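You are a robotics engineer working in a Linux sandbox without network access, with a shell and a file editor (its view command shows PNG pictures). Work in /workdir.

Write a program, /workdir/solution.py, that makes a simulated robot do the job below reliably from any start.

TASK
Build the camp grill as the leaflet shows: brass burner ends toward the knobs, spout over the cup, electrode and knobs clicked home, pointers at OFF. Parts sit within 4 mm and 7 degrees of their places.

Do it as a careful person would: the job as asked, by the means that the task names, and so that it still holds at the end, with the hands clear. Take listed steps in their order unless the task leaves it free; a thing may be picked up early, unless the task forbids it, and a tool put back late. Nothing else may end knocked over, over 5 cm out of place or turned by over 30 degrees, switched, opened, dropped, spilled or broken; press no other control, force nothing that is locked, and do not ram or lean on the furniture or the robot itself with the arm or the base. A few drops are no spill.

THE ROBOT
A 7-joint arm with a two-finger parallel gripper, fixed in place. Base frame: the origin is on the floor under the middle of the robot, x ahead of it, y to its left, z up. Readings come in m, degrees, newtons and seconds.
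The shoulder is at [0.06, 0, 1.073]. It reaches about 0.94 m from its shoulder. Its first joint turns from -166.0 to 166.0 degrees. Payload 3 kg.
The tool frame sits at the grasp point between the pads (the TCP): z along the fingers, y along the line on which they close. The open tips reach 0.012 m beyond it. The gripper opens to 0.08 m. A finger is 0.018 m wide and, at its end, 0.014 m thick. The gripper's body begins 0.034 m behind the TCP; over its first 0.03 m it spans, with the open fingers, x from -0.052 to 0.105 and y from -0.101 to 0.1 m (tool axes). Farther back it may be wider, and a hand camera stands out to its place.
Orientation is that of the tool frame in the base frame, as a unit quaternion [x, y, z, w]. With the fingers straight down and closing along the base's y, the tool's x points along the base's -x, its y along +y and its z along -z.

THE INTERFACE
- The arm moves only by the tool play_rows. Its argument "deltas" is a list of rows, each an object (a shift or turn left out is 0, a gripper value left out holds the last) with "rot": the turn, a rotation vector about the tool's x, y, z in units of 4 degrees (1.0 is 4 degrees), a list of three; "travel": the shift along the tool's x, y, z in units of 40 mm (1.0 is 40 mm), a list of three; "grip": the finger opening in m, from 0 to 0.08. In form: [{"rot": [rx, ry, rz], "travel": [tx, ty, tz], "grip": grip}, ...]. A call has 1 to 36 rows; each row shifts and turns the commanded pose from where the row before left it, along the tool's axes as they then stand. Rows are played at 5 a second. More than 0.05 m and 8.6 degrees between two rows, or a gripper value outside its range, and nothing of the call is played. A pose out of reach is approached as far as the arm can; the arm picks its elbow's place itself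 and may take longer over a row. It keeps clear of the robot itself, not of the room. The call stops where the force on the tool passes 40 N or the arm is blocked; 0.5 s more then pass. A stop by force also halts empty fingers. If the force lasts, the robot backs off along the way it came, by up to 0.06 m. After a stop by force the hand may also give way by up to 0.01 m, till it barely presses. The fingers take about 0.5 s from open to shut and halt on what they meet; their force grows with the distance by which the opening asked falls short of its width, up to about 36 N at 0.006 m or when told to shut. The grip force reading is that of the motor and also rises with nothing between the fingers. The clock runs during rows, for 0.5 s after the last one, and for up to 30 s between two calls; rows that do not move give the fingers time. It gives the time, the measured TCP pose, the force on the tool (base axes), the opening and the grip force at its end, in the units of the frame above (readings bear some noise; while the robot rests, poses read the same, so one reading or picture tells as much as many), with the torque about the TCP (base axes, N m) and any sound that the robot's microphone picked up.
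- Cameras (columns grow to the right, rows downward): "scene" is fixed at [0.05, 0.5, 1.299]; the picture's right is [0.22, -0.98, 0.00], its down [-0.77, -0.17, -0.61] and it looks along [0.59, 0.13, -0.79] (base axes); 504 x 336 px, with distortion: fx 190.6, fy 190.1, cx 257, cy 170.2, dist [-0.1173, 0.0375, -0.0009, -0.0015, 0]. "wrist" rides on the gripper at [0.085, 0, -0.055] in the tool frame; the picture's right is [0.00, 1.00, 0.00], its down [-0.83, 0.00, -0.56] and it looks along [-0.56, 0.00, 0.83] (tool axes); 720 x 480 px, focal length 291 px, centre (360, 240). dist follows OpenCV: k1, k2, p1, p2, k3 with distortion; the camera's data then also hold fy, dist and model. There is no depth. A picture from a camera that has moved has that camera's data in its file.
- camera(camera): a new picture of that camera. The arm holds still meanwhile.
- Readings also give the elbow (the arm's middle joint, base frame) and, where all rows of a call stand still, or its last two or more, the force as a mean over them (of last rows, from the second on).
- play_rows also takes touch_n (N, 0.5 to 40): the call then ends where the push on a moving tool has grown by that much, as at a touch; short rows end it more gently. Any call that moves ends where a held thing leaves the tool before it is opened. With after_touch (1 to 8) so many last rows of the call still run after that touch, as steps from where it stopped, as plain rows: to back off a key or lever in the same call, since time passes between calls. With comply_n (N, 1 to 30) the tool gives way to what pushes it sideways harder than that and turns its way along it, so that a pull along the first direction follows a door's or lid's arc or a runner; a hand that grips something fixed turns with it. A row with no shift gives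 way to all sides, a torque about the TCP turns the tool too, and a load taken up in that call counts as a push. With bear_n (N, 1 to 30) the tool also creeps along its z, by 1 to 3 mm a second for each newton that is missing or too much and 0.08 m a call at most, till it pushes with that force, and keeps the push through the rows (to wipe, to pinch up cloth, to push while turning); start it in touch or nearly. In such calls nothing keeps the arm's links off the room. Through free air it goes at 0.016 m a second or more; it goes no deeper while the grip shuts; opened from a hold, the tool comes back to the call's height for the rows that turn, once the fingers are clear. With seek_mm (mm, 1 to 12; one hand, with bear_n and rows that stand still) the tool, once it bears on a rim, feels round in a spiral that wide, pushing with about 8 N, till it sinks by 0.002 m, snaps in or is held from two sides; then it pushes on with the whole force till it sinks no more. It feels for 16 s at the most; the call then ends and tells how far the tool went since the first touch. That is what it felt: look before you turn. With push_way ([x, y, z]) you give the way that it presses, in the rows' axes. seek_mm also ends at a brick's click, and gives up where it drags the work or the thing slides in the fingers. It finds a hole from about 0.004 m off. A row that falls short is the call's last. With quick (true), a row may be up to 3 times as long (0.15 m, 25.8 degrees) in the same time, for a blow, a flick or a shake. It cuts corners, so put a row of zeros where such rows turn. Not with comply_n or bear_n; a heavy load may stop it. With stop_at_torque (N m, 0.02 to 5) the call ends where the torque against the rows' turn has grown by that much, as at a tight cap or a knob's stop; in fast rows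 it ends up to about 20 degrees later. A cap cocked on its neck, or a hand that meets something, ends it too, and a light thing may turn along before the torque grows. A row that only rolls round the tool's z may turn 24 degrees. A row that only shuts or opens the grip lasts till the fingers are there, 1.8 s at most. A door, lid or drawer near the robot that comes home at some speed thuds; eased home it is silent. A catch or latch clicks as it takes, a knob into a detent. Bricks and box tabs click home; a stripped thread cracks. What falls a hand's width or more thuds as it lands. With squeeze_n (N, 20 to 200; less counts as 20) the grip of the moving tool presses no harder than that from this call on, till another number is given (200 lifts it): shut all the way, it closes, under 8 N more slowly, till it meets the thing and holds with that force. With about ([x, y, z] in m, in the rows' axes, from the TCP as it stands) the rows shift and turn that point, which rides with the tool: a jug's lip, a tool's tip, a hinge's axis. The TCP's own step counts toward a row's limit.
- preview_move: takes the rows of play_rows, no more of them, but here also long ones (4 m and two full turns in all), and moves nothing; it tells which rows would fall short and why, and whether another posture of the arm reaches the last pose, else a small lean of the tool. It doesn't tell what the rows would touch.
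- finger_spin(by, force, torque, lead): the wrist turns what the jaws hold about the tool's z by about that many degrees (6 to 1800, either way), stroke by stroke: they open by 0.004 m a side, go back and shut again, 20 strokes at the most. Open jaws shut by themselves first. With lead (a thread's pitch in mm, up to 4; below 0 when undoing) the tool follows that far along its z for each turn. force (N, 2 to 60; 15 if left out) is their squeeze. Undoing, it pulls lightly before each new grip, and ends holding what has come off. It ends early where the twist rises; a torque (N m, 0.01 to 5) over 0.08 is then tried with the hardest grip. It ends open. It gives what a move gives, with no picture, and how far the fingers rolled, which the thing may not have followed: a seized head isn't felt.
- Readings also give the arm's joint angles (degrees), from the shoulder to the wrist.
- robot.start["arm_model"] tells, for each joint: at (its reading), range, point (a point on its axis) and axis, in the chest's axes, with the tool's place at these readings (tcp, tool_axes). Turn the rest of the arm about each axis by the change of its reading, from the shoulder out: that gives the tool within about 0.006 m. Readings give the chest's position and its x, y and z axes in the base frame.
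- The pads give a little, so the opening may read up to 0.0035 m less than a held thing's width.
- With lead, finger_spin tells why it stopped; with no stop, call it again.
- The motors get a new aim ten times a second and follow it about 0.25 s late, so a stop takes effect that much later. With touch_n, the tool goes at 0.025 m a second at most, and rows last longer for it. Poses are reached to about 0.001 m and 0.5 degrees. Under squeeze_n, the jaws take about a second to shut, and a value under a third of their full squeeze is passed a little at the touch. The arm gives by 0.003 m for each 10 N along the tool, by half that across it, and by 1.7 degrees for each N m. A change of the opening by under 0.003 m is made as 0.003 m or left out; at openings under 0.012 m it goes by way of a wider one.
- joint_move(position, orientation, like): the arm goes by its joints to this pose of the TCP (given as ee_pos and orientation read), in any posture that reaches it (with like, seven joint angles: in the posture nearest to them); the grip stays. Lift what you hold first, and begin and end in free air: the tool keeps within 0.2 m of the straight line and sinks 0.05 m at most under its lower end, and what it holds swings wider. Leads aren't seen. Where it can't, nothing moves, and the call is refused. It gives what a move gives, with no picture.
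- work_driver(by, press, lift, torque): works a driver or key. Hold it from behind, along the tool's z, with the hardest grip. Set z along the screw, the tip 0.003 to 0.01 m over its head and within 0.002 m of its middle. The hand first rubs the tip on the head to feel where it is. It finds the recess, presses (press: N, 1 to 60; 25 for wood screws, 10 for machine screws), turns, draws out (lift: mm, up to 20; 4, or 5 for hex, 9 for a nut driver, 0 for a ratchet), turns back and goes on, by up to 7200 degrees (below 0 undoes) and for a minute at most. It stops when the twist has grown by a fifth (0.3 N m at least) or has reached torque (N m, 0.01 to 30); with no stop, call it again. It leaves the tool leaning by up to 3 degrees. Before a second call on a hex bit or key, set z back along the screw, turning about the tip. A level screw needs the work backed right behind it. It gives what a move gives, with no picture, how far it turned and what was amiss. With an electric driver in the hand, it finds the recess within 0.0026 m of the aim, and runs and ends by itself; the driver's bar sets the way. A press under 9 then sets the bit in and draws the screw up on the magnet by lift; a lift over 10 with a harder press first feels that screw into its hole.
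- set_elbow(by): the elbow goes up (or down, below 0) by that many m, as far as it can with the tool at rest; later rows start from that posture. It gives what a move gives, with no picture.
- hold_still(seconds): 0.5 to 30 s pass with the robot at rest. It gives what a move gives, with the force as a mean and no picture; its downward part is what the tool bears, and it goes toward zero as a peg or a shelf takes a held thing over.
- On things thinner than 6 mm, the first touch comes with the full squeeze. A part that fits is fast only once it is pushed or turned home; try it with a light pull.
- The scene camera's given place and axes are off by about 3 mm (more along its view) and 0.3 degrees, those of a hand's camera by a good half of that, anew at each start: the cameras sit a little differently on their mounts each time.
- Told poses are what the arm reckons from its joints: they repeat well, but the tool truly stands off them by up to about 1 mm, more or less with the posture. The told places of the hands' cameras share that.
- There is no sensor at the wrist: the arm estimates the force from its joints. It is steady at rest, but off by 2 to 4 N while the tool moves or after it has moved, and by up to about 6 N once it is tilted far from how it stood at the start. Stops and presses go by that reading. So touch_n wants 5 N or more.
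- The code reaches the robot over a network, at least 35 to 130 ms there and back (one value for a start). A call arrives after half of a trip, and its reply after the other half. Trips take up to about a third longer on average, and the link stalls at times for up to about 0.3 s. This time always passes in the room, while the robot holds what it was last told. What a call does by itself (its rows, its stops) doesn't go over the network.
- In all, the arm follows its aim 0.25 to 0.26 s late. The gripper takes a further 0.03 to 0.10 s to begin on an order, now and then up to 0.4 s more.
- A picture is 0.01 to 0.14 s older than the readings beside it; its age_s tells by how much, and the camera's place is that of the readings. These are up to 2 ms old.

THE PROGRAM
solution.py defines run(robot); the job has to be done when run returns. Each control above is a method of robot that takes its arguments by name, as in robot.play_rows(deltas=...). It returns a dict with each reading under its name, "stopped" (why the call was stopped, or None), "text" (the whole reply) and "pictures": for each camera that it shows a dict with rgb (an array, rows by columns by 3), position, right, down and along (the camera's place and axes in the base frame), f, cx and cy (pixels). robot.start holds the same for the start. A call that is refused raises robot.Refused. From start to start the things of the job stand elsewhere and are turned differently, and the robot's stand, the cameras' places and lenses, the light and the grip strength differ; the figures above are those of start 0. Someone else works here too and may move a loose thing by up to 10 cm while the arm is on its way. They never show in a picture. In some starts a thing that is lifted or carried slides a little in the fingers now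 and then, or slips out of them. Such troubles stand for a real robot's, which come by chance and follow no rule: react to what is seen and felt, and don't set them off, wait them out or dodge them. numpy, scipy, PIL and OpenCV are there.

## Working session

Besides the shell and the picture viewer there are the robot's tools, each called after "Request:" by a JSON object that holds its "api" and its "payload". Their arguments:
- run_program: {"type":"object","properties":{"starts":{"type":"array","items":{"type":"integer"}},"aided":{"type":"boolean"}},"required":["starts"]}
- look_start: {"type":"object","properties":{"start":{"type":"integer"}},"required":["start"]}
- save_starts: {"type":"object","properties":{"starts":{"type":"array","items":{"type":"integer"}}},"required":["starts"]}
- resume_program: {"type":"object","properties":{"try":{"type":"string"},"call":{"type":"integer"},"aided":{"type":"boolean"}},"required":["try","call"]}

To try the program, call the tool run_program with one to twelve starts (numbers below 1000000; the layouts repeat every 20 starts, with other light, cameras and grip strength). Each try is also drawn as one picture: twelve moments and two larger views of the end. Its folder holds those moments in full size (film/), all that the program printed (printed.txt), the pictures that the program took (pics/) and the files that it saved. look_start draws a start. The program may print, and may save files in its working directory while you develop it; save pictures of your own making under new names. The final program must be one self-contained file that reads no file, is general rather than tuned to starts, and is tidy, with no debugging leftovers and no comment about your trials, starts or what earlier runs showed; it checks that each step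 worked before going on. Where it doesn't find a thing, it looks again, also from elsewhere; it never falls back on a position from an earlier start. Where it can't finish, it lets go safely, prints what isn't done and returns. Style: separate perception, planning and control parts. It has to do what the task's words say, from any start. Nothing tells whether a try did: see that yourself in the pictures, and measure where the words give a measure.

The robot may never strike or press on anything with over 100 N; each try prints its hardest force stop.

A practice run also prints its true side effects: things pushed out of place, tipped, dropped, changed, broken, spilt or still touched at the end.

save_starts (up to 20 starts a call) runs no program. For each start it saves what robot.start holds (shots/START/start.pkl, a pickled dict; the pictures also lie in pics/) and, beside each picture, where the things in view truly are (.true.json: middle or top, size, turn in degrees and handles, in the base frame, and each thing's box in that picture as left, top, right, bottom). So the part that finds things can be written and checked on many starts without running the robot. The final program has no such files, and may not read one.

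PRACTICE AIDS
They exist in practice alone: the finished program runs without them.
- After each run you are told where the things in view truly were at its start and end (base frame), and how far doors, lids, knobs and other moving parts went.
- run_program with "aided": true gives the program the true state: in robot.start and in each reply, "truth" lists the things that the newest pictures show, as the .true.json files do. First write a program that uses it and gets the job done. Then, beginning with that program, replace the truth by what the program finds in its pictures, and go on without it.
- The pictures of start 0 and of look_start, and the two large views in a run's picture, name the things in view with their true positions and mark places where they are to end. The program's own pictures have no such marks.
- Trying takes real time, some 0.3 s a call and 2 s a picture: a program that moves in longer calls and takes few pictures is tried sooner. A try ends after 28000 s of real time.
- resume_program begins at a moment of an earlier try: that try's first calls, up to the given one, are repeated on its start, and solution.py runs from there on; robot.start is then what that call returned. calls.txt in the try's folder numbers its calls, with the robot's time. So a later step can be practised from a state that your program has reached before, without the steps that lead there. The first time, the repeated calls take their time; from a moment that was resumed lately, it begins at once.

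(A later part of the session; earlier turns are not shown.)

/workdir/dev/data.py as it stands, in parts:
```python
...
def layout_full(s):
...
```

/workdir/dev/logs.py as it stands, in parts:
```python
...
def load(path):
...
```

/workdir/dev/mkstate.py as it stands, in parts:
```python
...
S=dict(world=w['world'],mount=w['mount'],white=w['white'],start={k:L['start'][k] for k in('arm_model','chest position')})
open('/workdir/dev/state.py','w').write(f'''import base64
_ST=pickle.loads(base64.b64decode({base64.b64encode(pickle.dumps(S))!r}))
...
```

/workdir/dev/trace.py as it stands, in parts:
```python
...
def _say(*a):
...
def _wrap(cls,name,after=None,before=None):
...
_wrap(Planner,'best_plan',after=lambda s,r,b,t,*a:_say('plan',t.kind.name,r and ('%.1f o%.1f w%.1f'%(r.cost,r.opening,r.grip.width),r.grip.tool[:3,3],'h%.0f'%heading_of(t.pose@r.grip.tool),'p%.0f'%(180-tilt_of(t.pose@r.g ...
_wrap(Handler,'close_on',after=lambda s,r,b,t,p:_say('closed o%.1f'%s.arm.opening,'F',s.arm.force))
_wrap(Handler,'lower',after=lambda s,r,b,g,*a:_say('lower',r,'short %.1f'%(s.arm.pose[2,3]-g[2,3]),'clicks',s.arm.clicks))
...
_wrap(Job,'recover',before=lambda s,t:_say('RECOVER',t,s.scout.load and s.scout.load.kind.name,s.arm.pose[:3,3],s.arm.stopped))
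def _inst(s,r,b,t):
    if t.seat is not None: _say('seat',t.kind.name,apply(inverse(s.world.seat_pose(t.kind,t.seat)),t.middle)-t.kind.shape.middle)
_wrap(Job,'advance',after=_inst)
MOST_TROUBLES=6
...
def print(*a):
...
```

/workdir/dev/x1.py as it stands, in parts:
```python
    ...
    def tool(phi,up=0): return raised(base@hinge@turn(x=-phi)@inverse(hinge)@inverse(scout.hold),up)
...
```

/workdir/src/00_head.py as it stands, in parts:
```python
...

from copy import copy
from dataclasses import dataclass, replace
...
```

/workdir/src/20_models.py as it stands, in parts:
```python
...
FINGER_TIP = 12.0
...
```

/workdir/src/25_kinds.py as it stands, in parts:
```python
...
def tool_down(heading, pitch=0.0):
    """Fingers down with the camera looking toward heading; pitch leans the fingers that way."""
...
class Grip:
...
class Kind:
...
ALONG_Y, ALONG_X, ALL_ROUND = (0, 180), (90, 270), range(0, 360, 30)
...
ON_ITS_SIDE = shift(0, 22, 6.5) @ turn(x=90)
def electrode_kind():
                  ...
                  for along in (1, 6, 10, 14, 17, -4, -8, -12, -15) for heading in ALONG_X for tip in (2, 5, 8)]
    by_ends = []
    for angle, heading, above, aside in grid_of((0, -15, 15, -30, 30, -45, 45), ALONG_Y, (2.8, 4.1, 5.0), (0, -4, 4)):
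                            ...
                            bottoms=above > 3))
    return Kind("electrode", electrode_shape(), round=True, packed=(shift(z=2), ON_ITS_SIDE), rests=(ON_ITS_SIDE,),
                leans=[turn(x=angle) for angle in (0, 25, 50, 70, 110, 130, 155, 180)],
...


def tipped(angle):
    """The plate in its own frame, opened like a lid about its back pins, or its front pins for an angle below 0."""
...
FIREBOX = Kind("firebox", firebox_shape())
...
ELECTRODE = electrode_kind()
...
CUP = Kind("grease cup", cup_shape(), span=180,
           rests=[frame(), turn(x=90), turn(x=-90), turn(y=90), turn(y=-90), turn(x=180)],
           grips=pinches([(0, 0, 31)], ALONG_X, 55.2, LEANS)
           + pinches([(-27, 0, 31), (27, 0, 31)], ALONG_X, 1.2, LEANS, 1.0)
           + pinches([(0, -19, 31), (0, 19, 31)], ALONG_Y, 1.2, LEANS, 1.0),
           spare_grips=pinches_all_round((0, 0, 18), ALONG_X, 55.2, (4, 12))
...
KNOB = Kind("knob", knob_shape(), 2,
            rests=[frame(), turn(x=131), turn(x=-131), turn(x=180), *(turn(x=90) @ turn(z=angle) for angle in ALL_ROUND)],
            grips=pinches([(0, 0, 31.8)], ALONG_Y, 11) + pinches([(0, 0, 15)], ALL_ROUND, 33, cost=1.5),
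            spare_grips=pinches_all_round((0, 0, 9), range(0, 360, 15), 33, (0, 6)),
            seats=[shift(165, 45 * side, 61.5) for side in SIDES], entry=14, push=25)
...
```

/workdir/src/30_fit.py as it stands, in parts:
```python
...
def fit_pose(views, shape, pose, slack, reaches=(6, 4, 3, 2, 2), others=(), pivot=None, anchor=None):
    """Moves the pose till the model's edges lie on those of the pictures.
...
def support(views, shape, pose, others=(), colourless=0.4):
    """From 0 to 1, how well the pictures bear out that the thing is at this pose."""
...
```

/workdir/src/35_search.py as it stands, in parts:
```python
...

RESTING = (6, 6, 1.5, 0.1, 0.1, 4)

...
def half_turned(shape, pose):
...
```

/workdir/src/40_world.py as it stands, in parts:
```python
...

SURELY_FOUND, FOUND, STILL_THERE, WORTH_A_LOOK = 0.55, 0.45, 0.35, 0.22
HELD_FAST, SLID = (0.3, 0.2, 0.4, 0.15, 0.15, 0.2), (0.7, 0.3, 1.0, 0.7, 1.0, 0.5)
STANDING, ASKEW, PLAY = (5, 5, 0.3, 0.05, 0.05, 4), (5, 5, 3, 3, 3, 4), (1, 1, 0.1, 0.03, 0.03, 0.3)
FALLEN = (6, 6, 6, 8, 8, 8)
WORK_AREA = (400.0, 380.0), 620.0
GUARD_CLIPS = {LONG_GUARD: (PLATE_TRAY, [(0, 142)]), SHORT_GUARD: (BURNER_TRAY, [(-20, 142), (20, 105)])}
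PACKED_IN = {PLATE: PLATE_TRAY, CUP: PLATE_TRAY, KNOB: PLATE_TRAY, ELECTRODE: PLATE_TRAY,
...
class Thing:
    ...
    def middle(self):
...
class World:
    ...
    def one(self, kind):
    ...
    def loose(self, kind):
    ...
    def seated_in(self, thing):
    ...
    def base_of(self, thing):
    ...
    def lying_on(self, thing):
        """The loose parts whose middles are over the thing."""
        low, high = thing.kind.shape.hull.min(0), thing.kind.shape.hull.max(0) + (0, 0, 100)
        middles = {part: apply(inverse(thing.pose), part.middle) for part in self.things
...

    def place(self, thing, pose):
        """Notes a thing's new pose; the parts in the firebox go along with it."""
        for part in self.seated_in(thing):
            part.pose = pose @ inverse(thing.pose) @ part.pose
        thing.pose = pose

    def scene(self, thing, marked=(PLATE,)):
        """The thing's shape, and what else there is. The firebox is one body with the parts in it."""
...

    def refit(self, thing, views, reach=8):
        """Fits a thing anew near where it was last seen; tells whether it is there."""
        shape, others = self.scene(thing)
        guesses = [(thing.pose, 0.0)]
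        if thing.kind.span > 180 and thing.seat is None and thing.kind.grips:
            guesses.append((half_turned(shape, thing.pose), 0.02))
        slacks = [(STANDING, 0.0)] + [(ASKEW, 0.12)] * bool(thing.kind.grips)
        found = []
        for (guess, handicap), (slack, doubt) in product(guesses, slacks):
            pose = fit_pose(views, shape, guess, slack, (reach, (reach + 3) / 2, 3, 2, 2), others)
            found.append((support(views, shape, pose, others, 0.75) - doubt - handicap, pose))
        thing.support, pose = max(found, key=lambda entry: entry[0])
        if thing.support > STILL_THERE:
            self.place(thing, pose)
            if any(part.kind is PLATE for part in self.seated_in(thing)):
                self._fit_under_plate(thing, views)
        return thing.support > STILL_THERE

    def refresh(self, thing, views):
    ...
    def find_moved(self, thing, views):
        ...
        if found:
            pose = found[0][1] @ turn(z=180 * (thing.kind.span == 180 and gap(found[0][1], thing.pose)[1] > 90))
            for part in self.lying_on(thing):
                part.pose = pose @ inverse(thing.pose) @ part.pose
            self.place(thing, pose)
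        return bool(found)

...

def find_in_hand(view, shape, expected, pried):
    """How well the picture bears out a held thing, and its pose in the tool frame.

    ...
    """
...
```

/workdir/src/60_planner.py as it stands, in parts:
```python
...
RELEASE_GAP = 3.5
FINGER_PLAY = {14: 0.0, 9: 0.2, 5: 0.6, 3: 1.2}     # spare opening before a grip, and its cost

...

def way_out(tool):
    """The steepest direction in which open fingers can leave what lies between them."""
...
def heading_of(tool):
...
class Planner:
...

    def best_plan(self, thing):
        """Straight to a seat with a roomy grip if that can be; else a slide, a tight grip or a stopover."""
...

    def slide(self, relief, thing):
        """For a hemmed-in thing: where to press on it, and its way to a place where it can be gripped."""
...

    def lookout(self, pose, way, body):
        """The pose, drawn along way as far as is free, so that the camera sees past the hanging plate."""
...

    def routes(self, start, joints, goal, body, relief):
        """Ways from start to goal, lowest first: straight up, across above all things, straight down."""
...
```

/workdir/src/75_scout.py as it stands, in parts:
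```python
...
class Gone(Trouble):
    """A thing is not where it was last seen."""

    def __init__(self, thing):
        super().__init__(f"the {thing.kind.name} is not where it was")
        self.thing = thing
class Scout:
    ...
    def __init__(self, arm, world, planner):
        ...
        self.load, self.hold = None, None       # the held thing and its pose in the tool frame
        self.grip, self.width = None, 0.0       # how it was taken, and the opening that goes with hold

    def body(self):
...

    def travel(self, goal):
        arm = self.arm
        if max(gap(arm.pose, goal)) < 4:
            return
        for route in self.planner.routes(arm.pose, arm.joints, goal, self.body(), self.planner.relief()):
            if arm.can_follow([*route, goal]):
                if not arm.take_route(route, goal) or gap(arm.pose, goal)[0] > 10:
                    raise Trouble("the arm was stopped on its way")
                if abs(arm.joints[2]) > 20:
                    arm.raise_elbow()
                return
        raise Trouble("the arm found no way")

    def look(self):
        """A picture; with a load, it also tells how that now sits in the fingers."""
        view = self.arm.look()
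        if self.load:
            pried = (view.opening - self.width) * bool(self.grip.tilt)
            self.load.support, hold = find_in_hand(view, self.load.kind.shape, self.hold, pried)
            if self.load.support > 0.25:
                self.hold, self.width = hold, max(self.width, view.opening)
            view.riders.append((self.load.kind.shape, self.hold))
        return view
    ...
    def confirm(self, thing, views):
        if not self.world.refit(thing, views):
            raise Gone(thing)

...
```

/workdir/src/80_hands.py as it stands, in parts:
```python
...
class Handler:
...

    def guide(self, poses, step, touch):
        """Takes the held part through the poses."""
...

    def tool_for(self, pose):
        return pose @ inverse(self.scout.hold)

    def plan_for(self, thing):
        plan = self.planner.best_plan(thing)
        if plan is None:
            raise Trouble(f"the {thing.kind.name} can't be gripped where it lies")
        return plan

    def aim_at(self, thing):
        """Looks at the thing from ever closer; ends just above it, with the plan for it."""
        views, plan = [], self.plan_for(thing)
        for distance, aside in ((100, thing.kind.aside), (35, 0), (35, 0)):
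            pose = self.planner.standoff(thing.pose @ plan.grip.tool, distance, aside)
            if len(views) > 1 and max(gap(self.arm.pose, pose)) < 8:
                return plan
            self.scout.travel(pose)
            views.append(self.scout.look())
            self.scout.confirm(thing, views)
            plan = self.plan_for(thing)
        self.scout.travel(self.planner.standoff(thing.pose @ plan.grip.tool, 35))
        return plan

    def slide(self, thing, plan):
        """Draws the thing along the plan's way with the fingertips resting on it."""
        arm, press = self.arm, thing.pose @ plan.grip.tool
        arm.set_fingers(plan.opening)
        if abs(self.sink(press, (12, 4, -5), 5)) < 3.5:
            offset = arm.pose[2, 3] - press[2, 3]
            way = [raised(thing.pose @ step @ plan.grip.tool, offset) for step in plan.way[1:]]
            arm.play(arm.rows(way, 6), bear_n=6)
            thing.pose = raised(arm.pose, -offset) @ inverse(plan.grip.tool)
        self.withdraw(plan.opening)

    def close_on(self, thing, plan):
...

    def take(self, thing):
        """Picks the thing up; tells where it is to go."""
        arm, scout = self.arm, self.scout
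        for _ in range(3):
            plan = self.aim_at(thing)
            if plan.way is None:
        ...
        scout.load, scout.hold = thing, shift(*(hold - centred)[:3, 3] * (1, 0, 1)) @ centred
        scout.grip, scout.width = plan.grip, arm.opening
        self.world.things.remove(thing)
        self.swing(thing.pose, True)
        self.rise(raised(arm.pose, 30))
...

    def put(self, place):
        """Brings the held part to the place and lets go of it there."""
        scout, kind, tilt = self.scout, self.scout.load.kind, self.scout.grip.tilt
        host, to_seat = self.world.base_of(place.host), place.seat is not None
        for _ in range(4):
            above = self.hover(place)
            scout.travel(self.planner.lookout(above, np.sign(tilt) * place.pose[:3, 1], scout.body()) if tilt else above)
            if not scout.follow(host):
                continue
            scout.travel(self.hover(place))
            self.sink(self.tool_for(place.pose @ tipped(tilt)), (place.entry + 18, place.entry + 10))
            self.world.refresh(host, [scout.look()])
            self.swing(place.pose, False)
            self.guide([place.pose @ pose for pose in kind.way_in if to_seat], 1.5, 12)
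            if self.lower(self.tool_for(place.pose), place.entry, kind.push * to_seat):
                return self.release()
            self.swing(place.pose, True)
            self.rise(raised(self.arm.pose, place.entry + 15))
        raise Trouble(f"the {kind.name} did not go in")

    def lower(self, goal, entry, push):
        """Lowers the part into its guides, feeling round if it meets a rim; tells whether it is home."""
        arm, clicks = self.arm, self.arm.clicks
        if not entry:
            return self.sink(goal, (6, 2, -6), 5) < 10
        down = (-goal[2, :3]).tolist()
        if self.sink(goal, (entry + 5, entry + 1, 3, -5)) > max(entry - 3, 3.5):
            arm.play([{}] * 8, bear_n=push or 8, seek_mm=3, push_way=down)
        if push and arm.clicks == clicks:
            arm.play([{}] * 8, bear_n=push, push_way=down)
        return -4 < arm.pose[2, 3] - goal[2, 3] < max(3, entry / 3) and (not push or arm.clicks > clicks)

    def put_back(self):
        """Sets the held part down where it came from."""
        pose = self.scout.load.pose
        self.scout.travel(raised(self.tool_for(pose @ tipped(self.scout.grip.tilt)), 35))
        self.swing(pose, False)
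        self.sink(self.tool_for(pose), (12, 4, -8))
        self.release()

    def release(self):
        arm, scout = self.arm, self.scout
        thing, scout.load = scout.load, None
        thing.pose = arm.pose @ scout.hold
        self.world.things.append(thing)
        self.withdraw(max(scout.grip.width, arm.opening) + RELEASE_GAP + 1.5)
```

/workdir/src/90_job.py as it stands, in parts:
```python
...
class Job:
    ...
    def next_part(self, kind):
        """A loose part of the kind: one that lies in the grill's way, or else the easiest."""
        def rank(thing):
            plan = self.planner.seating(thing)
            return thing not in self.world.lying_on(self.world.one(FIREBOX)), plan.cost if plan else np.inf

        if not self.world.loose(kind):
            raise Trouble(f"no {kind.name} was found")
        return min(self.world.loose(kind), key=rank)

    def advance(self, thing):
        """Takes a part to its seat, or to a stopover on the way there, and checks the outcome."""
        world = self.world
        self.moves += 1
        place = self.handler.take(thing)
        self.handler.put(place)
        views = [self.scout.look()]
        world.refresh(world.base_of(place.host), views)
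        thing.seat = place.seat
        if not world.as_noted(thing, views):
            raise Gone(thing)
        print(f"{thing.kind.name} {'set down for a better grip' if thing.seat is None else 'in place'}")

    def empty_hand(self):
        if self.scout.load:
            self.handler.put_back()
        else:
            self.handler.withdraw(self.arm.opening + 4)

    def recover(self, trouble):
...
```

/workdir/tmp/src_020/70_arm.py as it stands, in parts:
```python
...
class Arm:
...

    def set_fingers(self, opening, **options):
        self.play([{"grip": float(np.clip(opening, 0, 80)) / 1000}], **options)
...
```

```bash
cd /workdir && python3 - <<'E'
import sys; sys.path.insert(0,'/workdir/dev'); from ed import sub
s=open('src/25_kinds.py').read()
a=s.index('    by_ends = []'); b=s.index('    return Kind("electrode"')
s=s[:a]+'''    by_ends = [Grip(shift(0, -0.75, 6.5) @ tool_down(heading, pitch) @ shift(aside, 0, -FINGER_TIP - above), 26.5,
                    1.5 * above + abs(pitch) / 40 + abs(aside) / 15, bottoms=True)
               for heading, pitch, above, aside in grid_of(ALONG_Y, range(-40, 41, 10), (2.8, 3.8), (0, -3.5, 3.5, -6.5, 6.5))]
'''+s[b:]
open('src/25_kinds.py','w').write(s)

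# world
s=open('src/40_world.py').read()
a=s.index('    def refit(self'); b=s.index('        if thing.support > STILL_THERE:')
s=s[:a]+'''    def refit(self, thing, views, reach=8):
        """Fits a thing anew near where it was last seen; tells whether it is there."""
        def fitted(guess, slack, doubt):
            pose = fit_pose(views, shape, guess, slack, (reach, (reach + 3) / 2, 3, 2, 2), others)
            return support(views, shape, pose, others, 0.75) - doubt, pose

        (shape, others), is_part = self.scene(thing), bool(thing.kind.grips)
        guesses = [(thing.pose, 0.0)]
        if is_part and thing.kind.span > 180 and thing.seat is None:
            guesses.append((half_turned(shape, thing.pose), 0.02))
        slacks = [(STANDING, 0.0)] + [(ASKEW, 0.12)] * is_part
        found = [fitted(guess, slack, doubt + handicap) for (guess, handicap), (slack, doubt) in product(guesses, slacks)]
        if max(quality for quality, _ in found) < SURELY_FOUND and reach > 4:
            found += [fitted(shift(*offset) @ thing.pose, STANDING, 0.1) for offset in ROUND_ABOUT]
            found += [fitted(raised(thing.pose, height), ASKEW, 0.12) for height in (-12, -6, 6, 12) if is_part]
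        thing.support, pose = max(found, key=lambda entry: entry[0])
'''+s[b:]
a=s.index('def find_in_hand')
s=s[:a]+'''def find_in_hand(view, shape, expected):
    """How well the picture bears out a held thing, and its pose in the tool frame; it may have slid."""
    def fitted(guess, slack, doubt):
        pose = fit_pose([view], shape, view.tool @ guess, slack, (4, 4, 3, 2, 2), pivot=view.tool)
        return support([view], shape, pose, colourless=0.75) - doubt, inverse(view.tool) @ pose

    down = -view.tool[2, :3] * (1, 0, 1)
    slides = [*(shift(*way * down) for way in (-2, 0, 2, 4, 6, 9, 12)), *(shift(way) for way in (-3, -1.5, 1.5, 3)),
              *(turn(y=angle) for angle in (-8, -4, 4, 8)), *(turn(x=angle) for angle in (-4, 4))]
    found = [fitted(expected, HELD_FAST, 0.0), *(fitted(slide @ expected, SLID, 0.1) for slide in slides)]
    if max(quality for quality, _ in found) < SURELY_FOUND:
        found += [fitted(shift(x, 0, z) @ turn(y=angle) @ expected, SLID, 0.15)
                  for x, z, angle in grid_of(np.arange(-10, 11, 2.5), (-3, 0, 3, 6), (-12, 0, 12))]
    return max(found, key=lambda entry: entry[0])
'''
open('src/40_world.py','w').write(s)
sub('40_world.py','= 0.55, 0.45, 0.35, 0.22','= 0.58, 0.45, 0.38, 0.22')
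sub('40_world.py','''FALLEN = (6, 6, 6, 8, 8, 8)
''','''FALLEN = (6, 6, 6, 8, 8, 8)
ROUND_ABOUT = np.vstack([ring_points(np.zeros(3), UP, radius, count)[0] for radius, count in ((7, 6), (14, 10))])
''')
sub('40_world.py','''        """Notes a thing's new pose; the parts in the firebox go along with it."""
        for part in self.seated_in(thing):
''','''        """Notes a thing's new pose; the parts in it go along, and those on it if it has truly moved."""
        for part in self.seated_in(thing) + self.lying_on(thing) * int(gap(pose, thing.pose)[0] > 2.5):
''')
sub('40_world.py','''            pose = found[0][1] @ turn(z=180 * (thing.kind.span == 180 and gap(found[0][1], thing.pose)[1] > 90))
            for part in self.lying_on(thing):
                part.pose = pose @ inverse(thing.pose) @ part.pose
            self.place(thing, pose)
''','''            pose = found[0][1]
            self.place(thing, pose @ turn(z=180 * (thing.kind.span == 180 and gap(pose, thing.pose)[1] > 90)))
''')
sub('40_world.py','''        """The loose parts whose middles are over the thing."""
''','''        """The loose parts whose middles are over the firebox, a tray or the plate."""
        if thing.kind is not FIREBOX and not thing.kind.floor:
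            return []
''')
sub('35_search.py','RESTING = (6, 6, 1.5, 0.1, 0.1, 4)','RESTING = (6, 6, 0.1, 0.1, 0.1, 4)')

# planner
s=open('src/60_planner.py').read()
a=s.index('    def lookout'); b=s.index('    def routes')
s=s[:a]+s[b:]
a=s.index('    def best_plan'); b=s.index('    def slide')
s=s[:a]+'''    def setting_down(self, thing, relief=None):
        """The best plan that lays the thing down in an open place, if there is one."""
        relief = relief or self.relief(thing)
        picks = self.picks(relief, thing, [*thing.kind.grips, *thing.kind.spare_grips])
        return next(self.plans(relief, picks, self.lay_downs(relief, thing)), None) if picks else None

    def best_plan(self, thing, relief=None):
        """Straight to a seat with a roomy grip if that can be; else a slide, a tight grip or a stopover."""
        kind, relief = thing.kind, relief or self.relief(thing)
        plan = self.seating(thing, relief)
        if not is_roomy(plan):
            plan = self.slide(relief, thing) or plan
        if plan is None and kind.stands:
            grips = kind.grips if kind.round else [*kind.grips, *kind.spare_grips]
            plan = next(self.plans(relief, self.picks(relief, thing, grips), self.stands(relief, thing)), None)
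        return plan or self.setting_down(thing, relief)

    def hindrance(self, thing):
        """The small loose part that keeps the fingers from the thing, if there is one and it can be moved."""
        def distance(part):
            return np.linalg.norm(apply(thing.pose, thing.kind.shape.points) - part.middle, axis=1).min()

        if is_roomy(self.best_plan(thing)):
            return None
        near = [part for kind in (KNOB, CUP) for part in self.world.loose(kind) if part is not thing and distance(part) < 75]
        return next((part for part in sorted(near, key=distance)
                     if is_roomy(self.best_plan(thing, self.relief(thing, part))) and self.setting_down(part)), None)

'''+s[b:]
s=s.replace('''def way_out(tool):''','''def is_roomy(plan):
    return plan is not None and (plan.way is not None or plan.opening > plan.grip.width + 4)


def way_out(tool):''')
open('src/60_planner.py','w').write(s)

# arm, scout
sub('70_arm.py','''    def set_fingers(''','''    def take_usual_posture(self):
        """Comes back to the tool's present pose by way of the joints."""
        like = self.kinematics.solve([self.pose])[0][0].tolist()
        self._note(self.robot.joint_move(position=self.reply["ee_pos"], orientation=self.reply["orientation"], like=like))

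    def set_fingers(''')
sub('75_scout.py','''        self.grip, self.width = None, 0.0       # how it was taken, and the opening that goes with hold
''','''        self.grip = None                        # how it was taken
''')
sub('75_scout.py','''    def travel(self, goal):
        arm = self.arm
        if max(gap(arm.pose, goal)) < 4:
            return
''','''    def travel(self, goal):
        """Goes to the goal; an empty arm that has wound itself up is first unwound high over the table."""
        if abs(self.arm.joints[2]) > 75 and not self.load:
            self._go(camera_at(SHOULDER + 500 * bearing(45) + 1220 * UP, 45, 0))
            with suppress(self.arm.robot.Refused):
                self.arm.take_usual_posture()
        self._go(goal)

    def _go(self, goal):
        arm = self.arm
        if max(gap(arm.pose, goal)) < 4:
            return
''')
sub('00_head.py','from copy import copy','from contextlib import suppress\nfrom copy import copy')
sub('75_scout.py','''        """A picture; with a load, it also tells how that now sits in the fingers."""
        view = self.arm.look()
        if self.load:
            pried = (view.opening - self.width) * bool(self.grip.tilt)
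            self.load.support, hold = find_in_hand(view, self.load.kind.shape, self.hold, pried)
            if self.load.support > 0.25:
                self.hold, self.width = hold, max(self.width, view.opening)
            view.riders''','''        """A picture; it also tells how a load now sits in the fingers, save the plate, which shows too little."""
        view = self.arm.look()
        if self.load and not self.grip.tilt:
            self.load.support, hold = find_in_hand(view, self.load.kind.shape, self.hold)
            self.hold = hold if self.load.support > 0.3 else self.hold
        if self.load:
            view.riders''')

# hands
s=open('src/80_hands.py').read()
a=s.index('    def guide'); b=s.index('    def slide')
s=s[:a]+'''    def tool_for(self, pose):
        return pose @ inverse(self.scout.hold)

    def guide(self, poses, step, touch):
        """Takes the held part through the poses."""
        self.arm.play(self.arm.rows([self.tool_for(pose) for pose in poses], step), touch_n=touch)

    def tilt_over(self, pose):
        return tilt_of(inverse(pose) @ self.arm.pose @ self.scout.hold)

    def swing(self, pose, share):
        """Tips the held plate about its far pins to this share of the grip's tilt; other parts stay as they are."""
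        tilt = self.scout.grip.tilt
        if tilt:
            shares = np.linspace(min(self.tilt_over(pose) / abs(tilt), 1), share, 9)
            self.guide([raised(pose @ tipped(share * tilt), 1.5 + 2 * share) for share in shares], 15, 14)

    def aim_at(self, thing, planning):
        """Looks at the thing from ever closer; ends just above it, with the plan for it."""
        views = []
        for distance, aside in ((100, thing.kind.aside), (35, 0), (35, 0), (35, 0)):
            plan = planning(thing)
            if plan is None:
                raise Gone(thing, "can't be gripped where it lies")
            pose = self.planner.standoff(thing.pose @ plan.grip.tool, distance, aside)
            if len(views) > 1 and max(gap(self.arm.pose, pose)) < 8:
                break
            self.scout.travel(pose)
            if len(views) < 3:
                views.append(self.scout.look())
                self.scout.confirm(thing, views)
        return plan

'''+s[b:]
a=s.index('    def put(self'); b=s.index('    def lower')
s=s[:a]+'''    def put(self, place):
        """Brings the held part to the place and lets go of it there."""
        scout, kind, tilt = self.scout, self.scout.load.kind, self.scout.grip.tilt
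        host, to_seat = self.world.base_of(place.host), place.seat is not None
        for _ in range(4):
            scout.travel(self.hover(place))
            if not scout.follow(host):
                continue
            scout.travel(self.hover(place))
            self.sink(self.tool_for(place.pose @ tipped(tilt)), (place.entry + 18, place.entry + 10))
            if tilt:
                return self.lay_plate(place.pose)
            self.world.refresh(host, [scout.look()])
            self.guide([place.pose @ pose for pose in kind.way_in if to_seat], 1.5, 12)
            if self.lower(self.tool_for(place.pose), place.entry, kind.push * to_seat):
                return self.release(self.arm.pose @ scout.hold)
            self.rise(raised(self.arm.pose, place.entry + 15))
        raise Trouble(f"the {kind.name} did not go in")

    def lay_plate(self, pose):
        """Swings the plate down and lets go of it; if it then isn't home, it is taken anew from there."""
        self.swing(pose, 0)
        if self.tilt_over(pose) > 8:
            self.swing(pose, 1)
            self.rise(raised(self.arm.pose, 30))
            raise Trouble("the cooking plate met something on its way down")
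        if not self.arm.stopped:
            self.sink(self.tool_for(pose), (-4,))
        self.release(pose)

'''+s[b:]
a=s.index('    def put_back')
s=s[:a]+'''    def put_back(self):
        """Sets the held part down where it came from."""
        pose, tilt = self.scout.load.pose, self.scout.grip.tilt
        self.scout.travel(raised(self.tool_for(pose @ tipped(tilt)), 35))
        if tilt:
            return self.lay_plate(pose)
        self.sink(self.tool_for(pose), (12, 4, -8))
        self.release(self.arm.pose @ self.scout.hold)

    def release(self, pose):
        """Lets go of the held part, which then should be at this pose."""
        thing, self.scout.load = self.scout.load, None
        thing.pose = pose
        self.world.things.append(thing)
        self.withdraw(max(self.scout.grip.width, self.arm.opening) + RELEASE_GAP + 1.5)
'''
open('src/80_hands.py','w').write(s)
sub('80_hands.py','''    def take(self, thing):
        """Picks the thing up; tells where it is to go."""''','''    def take(self, thing, planning):
        """Picks the thing up as the planning says; tells where it is to go."""''')
sub('80_hands.py','self.aim_at(thing)','self.aim_at(thing, planning)')
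sub('80_hands.py','scout.grip, scout.width = plan.grip, arm.opening','scout.grip = plan.grip')
sub('80_hands.py','self.swing(thing.pose, True)','self.swing(thing.pose, 1)')
for f in ('75_scout.py','80_hands.py','90_job.py'):
    s=open('src/'+f).read().replace('Gone(thing)','Amiss(thing)').replace('Gone(','Amiss(').replace(', Gone)',', Amiss)'); open('src/'+f,'w').write(s)
sub('75_scout.py','''    """A thing is not where it was last seen."""

    def __init__(self, thing):
        super().__init__(f"the {thing.kind.name} is not where it was")''','''    """A trouble that calls for a new look at a certain thing."""

    def __init__(self, thing, how="is not where it should be"):
        super().__init__(f"the {thing.kind.name} {how}")''')
sub('90_job.py','''    def advance(self, thing):
        """Takes a part to its seat, or to a stopover on the way there, and checks the outcome."""
        world = self.world
        self.moves += 1
        place = self.handler.take(thing)
''','''    def advance(self, thing):
        """Takes a part to its seat or to a stopover, or clears the way to it."""
        hindrance = None
        if not is_roomy(self.planner.best_plan(thing)):
            self.scout.take_stock(self.scout.look_round(thing.middle, 160, (-45, 45)))
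            if thing not in self.world.things:
                raise Amiss(thing)
            hindrance = self.planner.hindrance(thing)
        if hindrance:
            self.move(hindrance, self.planner.setting_down)
        else:
            self.move(thing, self.planner.best_plan)

    def move(self, thing, planning):
        """Takes a part to where the planning says, and checks the outcome."""
        world = self.world
        self.moves += 1
        place = self.handler.take(thing, planning)
''')
sub('90_job.py',"'set down for a better grip'","'set down on the way'")
s=open('dev/trace.py').read()
s=s.replace("_wrap(Job,'advance',after=_inst)","_wrap(Job,'move',after=_inst)").replace("def _inst(s,r,b,t):","def _inst(s,r,b,t,*a):")
s=s.replace("_wrap(Handler,'close_on'","_wrap(Planner,'hindrance',after=lambda s,r,b,t:_say('hindrance',r and r.kind.name))\n_wrap(Arm,'take_usual_posture',after=lambda s,r,b:_say('unwound',s.joints.round(),s.stopped))\n_wrap(Handler,'close_on'")
open('dev/trace.py','w').write(s)
E
cat > tmp/t10.py <<'E'
import sys; sys.path.insert(0,'dev')
from data import *
cv2.setNumThreads(1)
st=pickle.load(open('shots/0/start.pkl','rb')); K=Kinematics(st['arm_model'],st['chest position'])
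def d(p):
    if not p: return 'NONE'
    g=ON_ITS_SIDE@p.grip.tool
    return '%s c%.1f play%.0f w%.1f'%(p.place.host.kind.name,p.cost,p.opening-p.grip.width,p.grip.width)+f' tip {apply(g,(0,0,12))-(0,0,6.5)} h{heading_of(g):.0f} p{180-tilt_of(g):.0f}'
for s in map(int,sys.argv[1:]):
    W=layout_full(s); P=Planner(K,W); t=W.one(ELECTRODE)
    if not t or tilt_of(t.pose)<45: continue
    t.pose[2,3]+=750.5-t.middle[2]
    t0=time.time(); p=P.best_plan(t); h=P.hindrance(t)
    print(s,d(p),'| hind',h and h.kind.name,h and d(P.best_plan(t,P.relief(t,h))),'%.0fs'%(time.time()-t0),flush=True)
E
python3 tmp/t10.py 0 1 2 4 5 7 9 & python3 tmp/t10.py 10 11 14 15 16 19; wait
```

```text
10 NONE | hind knob plate tray c16.4 play5 w26.5 tip [-1.3  -0.75  3.57] h180 p20 28s
0 cooking plate c15.1 play3 w26.5 tip [ 7.07 -0.75  0.41] h-0 p20 | hind knob plate tray c13.7 play5 w26.5 tip [ 6.5  -0.75  2.8 ] h-0 p0 30s
1 firebox c4.0 play14 w13.0 tip [ 0.  -6.  -4.5] h90 p0 | hind None None 7s
11 cooking plate c9.7 play5 w13.0 tip [ 0.   8.  -4.5] h90 p0 | hind None None 10s
14 firebox c2.6 play9 w13.0 tip [ 0.   2.  -4.5] h90 p0 | hind None None 7s
15 firebox c2.0 play9 w13.0 tip [ 0.  -2.  -4.5] h90 p0 | hind None None 8s
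2 NONE | hind grease cup plate tray c14.4 play9 w26.5 tip [ 2.79 -0.75  4.35] h180 p10 21s
16 firebox c2.0 play14 w13.0 tip [ 0.  -2.  -4.5] h90 p0 | hind None None 7s
19 firebox c2.9 play5 w13.0 tip [ 0.  -2.  -4.5] h90 p0 | hind None None 6s
4 plate tray c15.6 play3 w26.5 tip [-6.89 -0.75  1.63] h180 p10 | hind None None 10s
5 cooking plate c10.7 play5 w13.0 tip [  0.  -17.   -4.5] h90 p0 | hind None None 4s
7 firebox c3.2 play14 w13.0 tip [ 0.  -6.  -4.5] h90 p0 | hind None None 3s
9 plate tray c12.6 play3 w13.0 tip [ 0.  15.  -4.5] h90 p0 | hind None None 8s
```

```bash
cd /workdir && python3 - <<'E'
import sys; sys.path.insert(0,'/workdir/dev'); from ed import sub
sub('25_kinds.py','range(-40, 41, 10), (2.8, 3.8), (0, -3.5, 3.5, -6.5, 6.5))]','range(-30, 31, 10), (2.8, 4.2), (0, -3.5, 3.5, -6, 6))]')
sub('25_kinds.py','1.5 * above + abs(pitch) / 40 + abs(aside) / 15','above + abs(pitch) / 40 + (aside / 6) ** 2')
sub('60_planner.py','{14: 0.0, 9: 0.2, 5: 0.6, 3: 1.2}','{14: 0.0, 9: 0.2, 5: 0.8, 3: 3.0}')
E
python3 tmp/t10.py 0 2 4 5 & python3 tmp/t10.py 9 10 11 19; wait
```

```text
0 cooking plate c14.9 play5 w26.5 tip [ 6.6  -0.75  0.58] h-0 p20 | hind None None 11s
9 plate tray c14.2 play5 w26.5 tip [ 6.64 -0.75  3.09] h-0 p10 | hind None None 12s
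2 plate tray c13.1 play14 w26.5 tip [ 6.   -0.75  4.2 ] h180 p0 | hind None None 12s
4 cooking plate c11.8 play14 w26.5 tip [ 0.   -0.75  4.2 ] h180 p0 | hind None None 14s
10 NONE | hind knob plate tray c11.8 play14 w26.5 tip [ 0.   -0.75  4.2 ] h180 p0 26s
5 cooking plate c10.7 play14 w26.5 tip [-0.   -0.75  2.8 ] h-0 p0 | hind None None 12s
11 cooking plate c9.8 play14 w13.0 tip [ 0.  15.  -4.5] h90 p0 | hind None None 12s
19 firebox c3.1 play5 w13.0 tip [ 0.  -2.  -4.5] h90 p0 | hind None None 3s
```

```bash
cd /workdir && python3 - <<'E'
import sys; sys.path.insert(0,'/workdir/dev'); from ed import sub
s=open('src/60_planner.py').read()
a=s.index('    def hindrance'); b=s.index('    def slide')
s=s[:a]+'''    def hindrance(self, thing):
        """The small loose part without which the thing could be gripped much better, if there is one."""
        def distance(part):
            return np.linalg.norm(apply(thing.pose, thing.kind.shape.points) - part.middle, axis=1).min()

        near = [part for kind in (KNOB, CUP) for part in self.world.loose(kind) if part is not thing and distance(part) < 65]
        cost = cost_of(self.best_plan(thing))
        return next((part for part in sorted(near, key=distance)
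                     if cost_of(self.best_plan(thing, self.relief(thing, part))) < cost - 2 and self.setting_down(part)), None)

'''+s[b:]
s=s.replace('''def is_roomy(plan):
    return plan is not None and (plan.way is not None or plan.opening > plan.grip.width + 4)
''','''def cost_of(plan):
    return plan.cost if plan else np.inf


def is_roomy(plan):
    return plan is not None and plan.opening > plan.grip.width + 4
''')
open('src/60_planner.py','w').write(s)
sub('90_job.py','is_roomy(self.planner.best_plan(thing))','is_roomy(self.planner.seating(thing))')
sub('90_job.py','''        def rank(thing):
            plan = self.planner.seating(thing)
            return thing not in self.world.lying_on(self.world.one(FIREBOX)), plan.cost if plan else np.inf

        if not self.world.loose(kind):
            raise Trouble(f"no {kind.name} was found")
        return min(self.world.loose(kind), key=rank)
''','''        if not self.world.loose(kind):
            raise Trouble(f"no {kind.name} was found")
        on_grill = self.world.lying_on(self.world.one(FIREBOX))
        return min(self.world.loose(kind), key=lambda thing: (thing not in on_grill, cost_of(self.planner.seating(thing))))
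''')
E
python3 tmp/t10.py 0 2 5 & python3 tmp/t10.py 9 11 19 14; wait; python3 dev/build.py dev/spy.py dev/trace.py && python3 -c "import solution"
```

```text
9 plate tray c14.2 play5 w26.5 tip [ 6.64 -0.75  3.09] h-0 p10 | hind knob plate tray c11.8 play14 w26.5 tip [-0.   -0.75  4.2 ] h-0 p0 28s
0 cooking plate c14.9 play5 w26.5 tip [ 6.6  -0.75  0.58] h-0 p20 | hind knob plate tray c11.8 play14 w26.5 tip [-0.   -0.75  4.2 ] h-0 p0 28s
11 cooking plate c9.8 play14 w13.0 tip [ 0.  15.  -4.5] h90 p0 | hind knob firebox c3.4 play14 w13.0 tip [ 0.   2.  -4.5] h90 p0 20s
2 plate tray c13.1 play14 w26.5 tip [ 6.   -0.75  4.2 ] h180 p0 | hind None None 24s
19 firebox c3.1 play5 w13.0 tip [ 0.  -2.  -4.5] h90 p0 | hind None None 13s
14 firebox c2.6 play9 w13.0 tip [ 0.   2.  -4.5] h90 p0 | hind None None 11s
5 cooking plate c10.7 play14 w26.5 tip [-0.   -0.75  2.8 ] h-0 p0 | hind None None 21s
```

Request:
{"api": "run_program", "payload": {"starts": [0,2,9,10], "aided": true}}

```text
start 0: the program ran to its end; ended at 894 s after 627 calls; force stops 0; side effects: none; picture: runs/022_start0/film.png
truly, at the start (base frame, m): camp grill firebox middle [0.476, 0.411, 0.781], turned -140.0 degrees; burner tube middle [0.621, 0.098, 0.752], turned -45.0 degrees; flame shield middle [0.7, 0.177, 0.753], turned -45.0 degrees; burner tube middle [0.657, 0.134, 0.752], turned -45.0 degrees; flame shield middle [0.75, 0.226, 0.753], turned -45.0 degrees; long wind guard middle [0.359, 0.747, 0.778], turned -45.0 degrees; short wind guard middle [0.8, 0.305, 0.778], turned -45.0 degrees; short wind guard middle [0.803, 0.251, 0.778], turned -45.0 degrees; small grease cup middle [0.224, 0.49, 0.762], turned -45.0 degrees; small cooking plate middle [0.266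, 0.655, 0.759], turned -45.0 degrees; camp grill knob middle [0.092, 0.622, 0.758], turned -45.0 degrees; camp grill knob middle [0.137, 0.577, 0.758], turned -45.0 degrees; white spark electrode middle [0.16, 0.538, 0.75], turned 22.0 degrees
truly, at the end (base frame, m): camp grill firebox middle [0.476, 0.411, 0.781], turned -140.0 degrees; long wind guard middle [0.571, 0.34, 0.834], turned -139.0 degrees; short wind guard middle [0.606, 0.497, 0.834], turned -50.0 degrees; short wind guard middle [0.411, 0.332, 0.834], turned -50.0 degrees; small grease cup middle [0.432, 0.505, 0.787], turned -139.0 degrees; small cooking plate middle [0.503, 0.421, 0.829], turned -139.0 degrees; camp grill knob middle [0.412, 0.273, 0.816], turned -140.0 degrees; camp grill knob middle [0.353, 0.342, 0.816], turned -139.0 degrees; camp grill leaflet middle [0.672, 0.665, 0.873], turned -39.0 degrees; camp grill plate tray middle [0.258, 0.647, 0.751], turned -45.0 degrees; burner tray middle [0.714, 0.191, 0.751], turned -45.0 degrees
['knob set down on the way', 'electrode set down on the way', 'electrode set down on the way', 'the grill is built']

start 2: the program ran to its end; ended at 936 s after 648 calls; force stops 2, the hardest at 40 N; side effects: none; picture: runs/022_start2/film.png
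truly, at the start (base frame, m): camp grill firebox middle [0.364, 0.297, 0.781], turned -43.0 degrees; burner tube middle [0.515, -0.009, 0.752], turned -45.0 degrees; flame shield middle [0.594, 0.071, 0.753], turned -45.0 degrees; burner tube middle [0.551, 0.027, 0.752], turned -45.0 degrees; flame shield middle [0.643, 0.12, 0.753], turned -45.0 degrees; long wind guard middle [0.248, 0.644, 0.778], turned -44.0 degrees; short wind guard middle [0.694, 0.199, 0.778], turned -45.0 degrees; short wind guard middle [0.697, 0.145, 0.778], turned -45.0 degrees; small grease cup middle [0.118, 0.385, 0.762], turned -44.0 degrees; small cooking plate middle [0.063, 0.624, 0.761], turned -46.0 degrees; camp grill knob middle [-0.016, 0.515, 0.758], turned -44.0 degrees; camp grill knob middle [0.03, 0.471, 0.758], turned -44.0 degrees; white spark electrode middle [0.064, 0.412, 0.75], turned -147.0 degrees; camp grill plate tray middle [0.149, 0.543, 0.751], turned -44.0 degrees; camp grill leaflet middle [0.627, 0.523, 0.873], turned -50.0 degrees
truly, at the end (base frame, m): camp grill firebox middle [0.364, 0.297, 0.781], turned -43.0 degrees; long wind guard middle [0.424, 0.399, 0.834], turned -43.0 degrees; short wind guard middle [0.45, 0.241, 0.834], turned -133.0 degrees; short wind guard middle [0.263, 0.416, 0.834], turned 47.0 degrees; small grease cup middle [0.275, 0.242, 0.787], turned -43.0 degrees; small cooking plate middle [0.351, 0.323, 0.829], turned -43.0 degrees; camp grill knob middle [0.508, 0.249, 0.816], turned -43.0 degrees; camp grill knob middle [0.446, 0.183, 0.816], turned -43.0 degrees; camp grill leaflet middle [0.627, 0.523, 0.873], turned -50.0 degrees; burner tray middle [0.608, 0.084, 0.751], turned -45.0 degrees; camp grill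 plate tray middle [0.149, 0.543, 0.751], turned -44.0 degrees
['electrode set down on the way', 'electrode set down on the way', 'the fingers missed the cooking plate', 'the grill is built']

start 9: the program ran to its end; ended at 1471 s after 926 calls; force stops 0; side effects: none; picture: runs/022_start9/film.png
truly, at the start (base frame, m): camp grill firebox middle [0.391, 0.31, 0.781], turned 47.0 degrees; burner tube middle [0.55, 0.027, 0.752], turned -45.0 degrees; flame shield middle [0.629, 0.106, 0.753], turned -45.0 degrees; burner tube middle [0.586, 0.063, 0.752], turned -45.0 degrees; flame shield middle [0.679, 0.156, 0.753], turned -45.0 degrees; long wind guard middle [0.288, 0.677, 0.778], turned -44.0 degrees; short wind guard middle [0.73, 0.235, 0.778], turned -45.0 degrees; short wind guard middle [0.732, 0.18, 0.778], turned -45.0 degrees; small grease cup middle [0.159, 0.417, 0.762], turned -44.0 degrees; small cooking plate middle [0.145, 0.632, 0.76], turned 146.0 degrees; camp grill knob middle [0.024, 0.546, 0.758], turned -44.0 degrees; camp grill knob middle [0.07, 0.502, 0.758], turned -44.0 degrees; white spark electrode middle [0.095, 0.463, 0.75], turned 15.0 degrees; camp grill plate tray middle [0.19, 0.574, 0.751], turned -44.0 degrees
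truly, at the end (base frame, m): camp grill firebox middle [0.391, 0.31, 0.781], turned 47.0 degrees; long wind guard middle [0.261, 0.652, 0.754], turned -44.0 degrees; short wind guard middle [0.447, 0.396, 0.834], turned -43.0 degrees; small cooking plate middle [0.365, 0.297, 0.829], turned 47.0 degrees; camp grill knob middle [0.506, 0.392, 0.816], turned 47.0 degrees; camp grill knob middle [0.44, 0.453, 0.816], turned 47.0 degrees; camp grill plate tray middle [0.19, 0.575, 0.751], turned -44.0 degrees; camp grill leaflet middle [0.647, 0.57, 0.873], turned -48.0 degrees
['electrode set down on the way', 'the electrode is not where it should be', 'electrode set down on the way', 'a part slipped from the fingers', 'a part slipped from the fingers', 'the long wind guard did not go in', "the long wind guard can't be gripped where it lies", "the long wind guard can't be gripped where it lies", 'not done: long wind guard']

start 10: the program ran to its end; ended at 907 s after 629 calls; force stops 1, the hardest at 40 N; side effects: none; picture: runs/022_start10/film.png
truly, at the start (base frame, m): camp grill firebox middle [0.475, 0.339, 0.781], turned -48.0 degrees; burner tube middle [0.621, 0.027, 0.752], turned -45.0 degrees; flame shield middle [0.7, 0.106, 0.753], turned -45.0 degrees; burner tube middle [0.657, 0.063, 0.752], turned -45.0 degrees; flame shield middle [0.75, 0.156, 0.753], turned -45.0 degrees; long wind guard middle [0.359, 0.677, 0.778], turned -45.0 degrees; short wind guard middle [0.8, 0.235, 0.778], turned -45.0 degrees; short wind guard middle [0.803, 0.18, 0.778], turned -45.0 degrees; small grease cup middle [0.224, 0.419, 0.762], turned -45.0 degrees; small cooking plate middle [0.266, 0.584, 0.759], turned -45.0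 degrees; camp grill knob middle [0.087, 0.568, 0.758], turned 81.0 degrees; camp grill knob middle [0.137, 0.506, 0.758], turned -45.0 degrees; white spark electrode middle [0.155, 0.466, 0.75], turned -157.0 degrees
truly, at the end (base frame, m): camp grill firebox middle [0.475, 0.339, 0.781], turned -48.0 degrees; long wind guard middle [0.543, 0.436, 0.834], turned -48.0 degrees; short wind guard middle [0.555, 0.275, 0.834], turned 42.0 degrees; short wind guard middle [0.385, 0.467, 0.834], turned 42.0 degrees; small grease cup middle [0.382, 0.293, 0.787], turned -48.0 degrees; small cooking plate middle [0.464, 0.366, 0.829], turned -48.0 degrees; camp grill knob middle [0.547, 0.218, 0.816], turned -48.0 degrees; camp grill knob middle [0.614, 0.278, 0.816], turned -48.0 degrees; camp grill leaflet middle [0.688, 0.578, 0.873], turned -51.0 degrees; burner tray middle [0.714, 0.12, 0.751], turned -45.0 degrees; camp grill plate tray middle [0.258, 0.577, 0.751], turned -45.0 degrees
['knob set down on the way', 'electrode set down on the way', 'electrode set down on the way', 'the grill is built']
```

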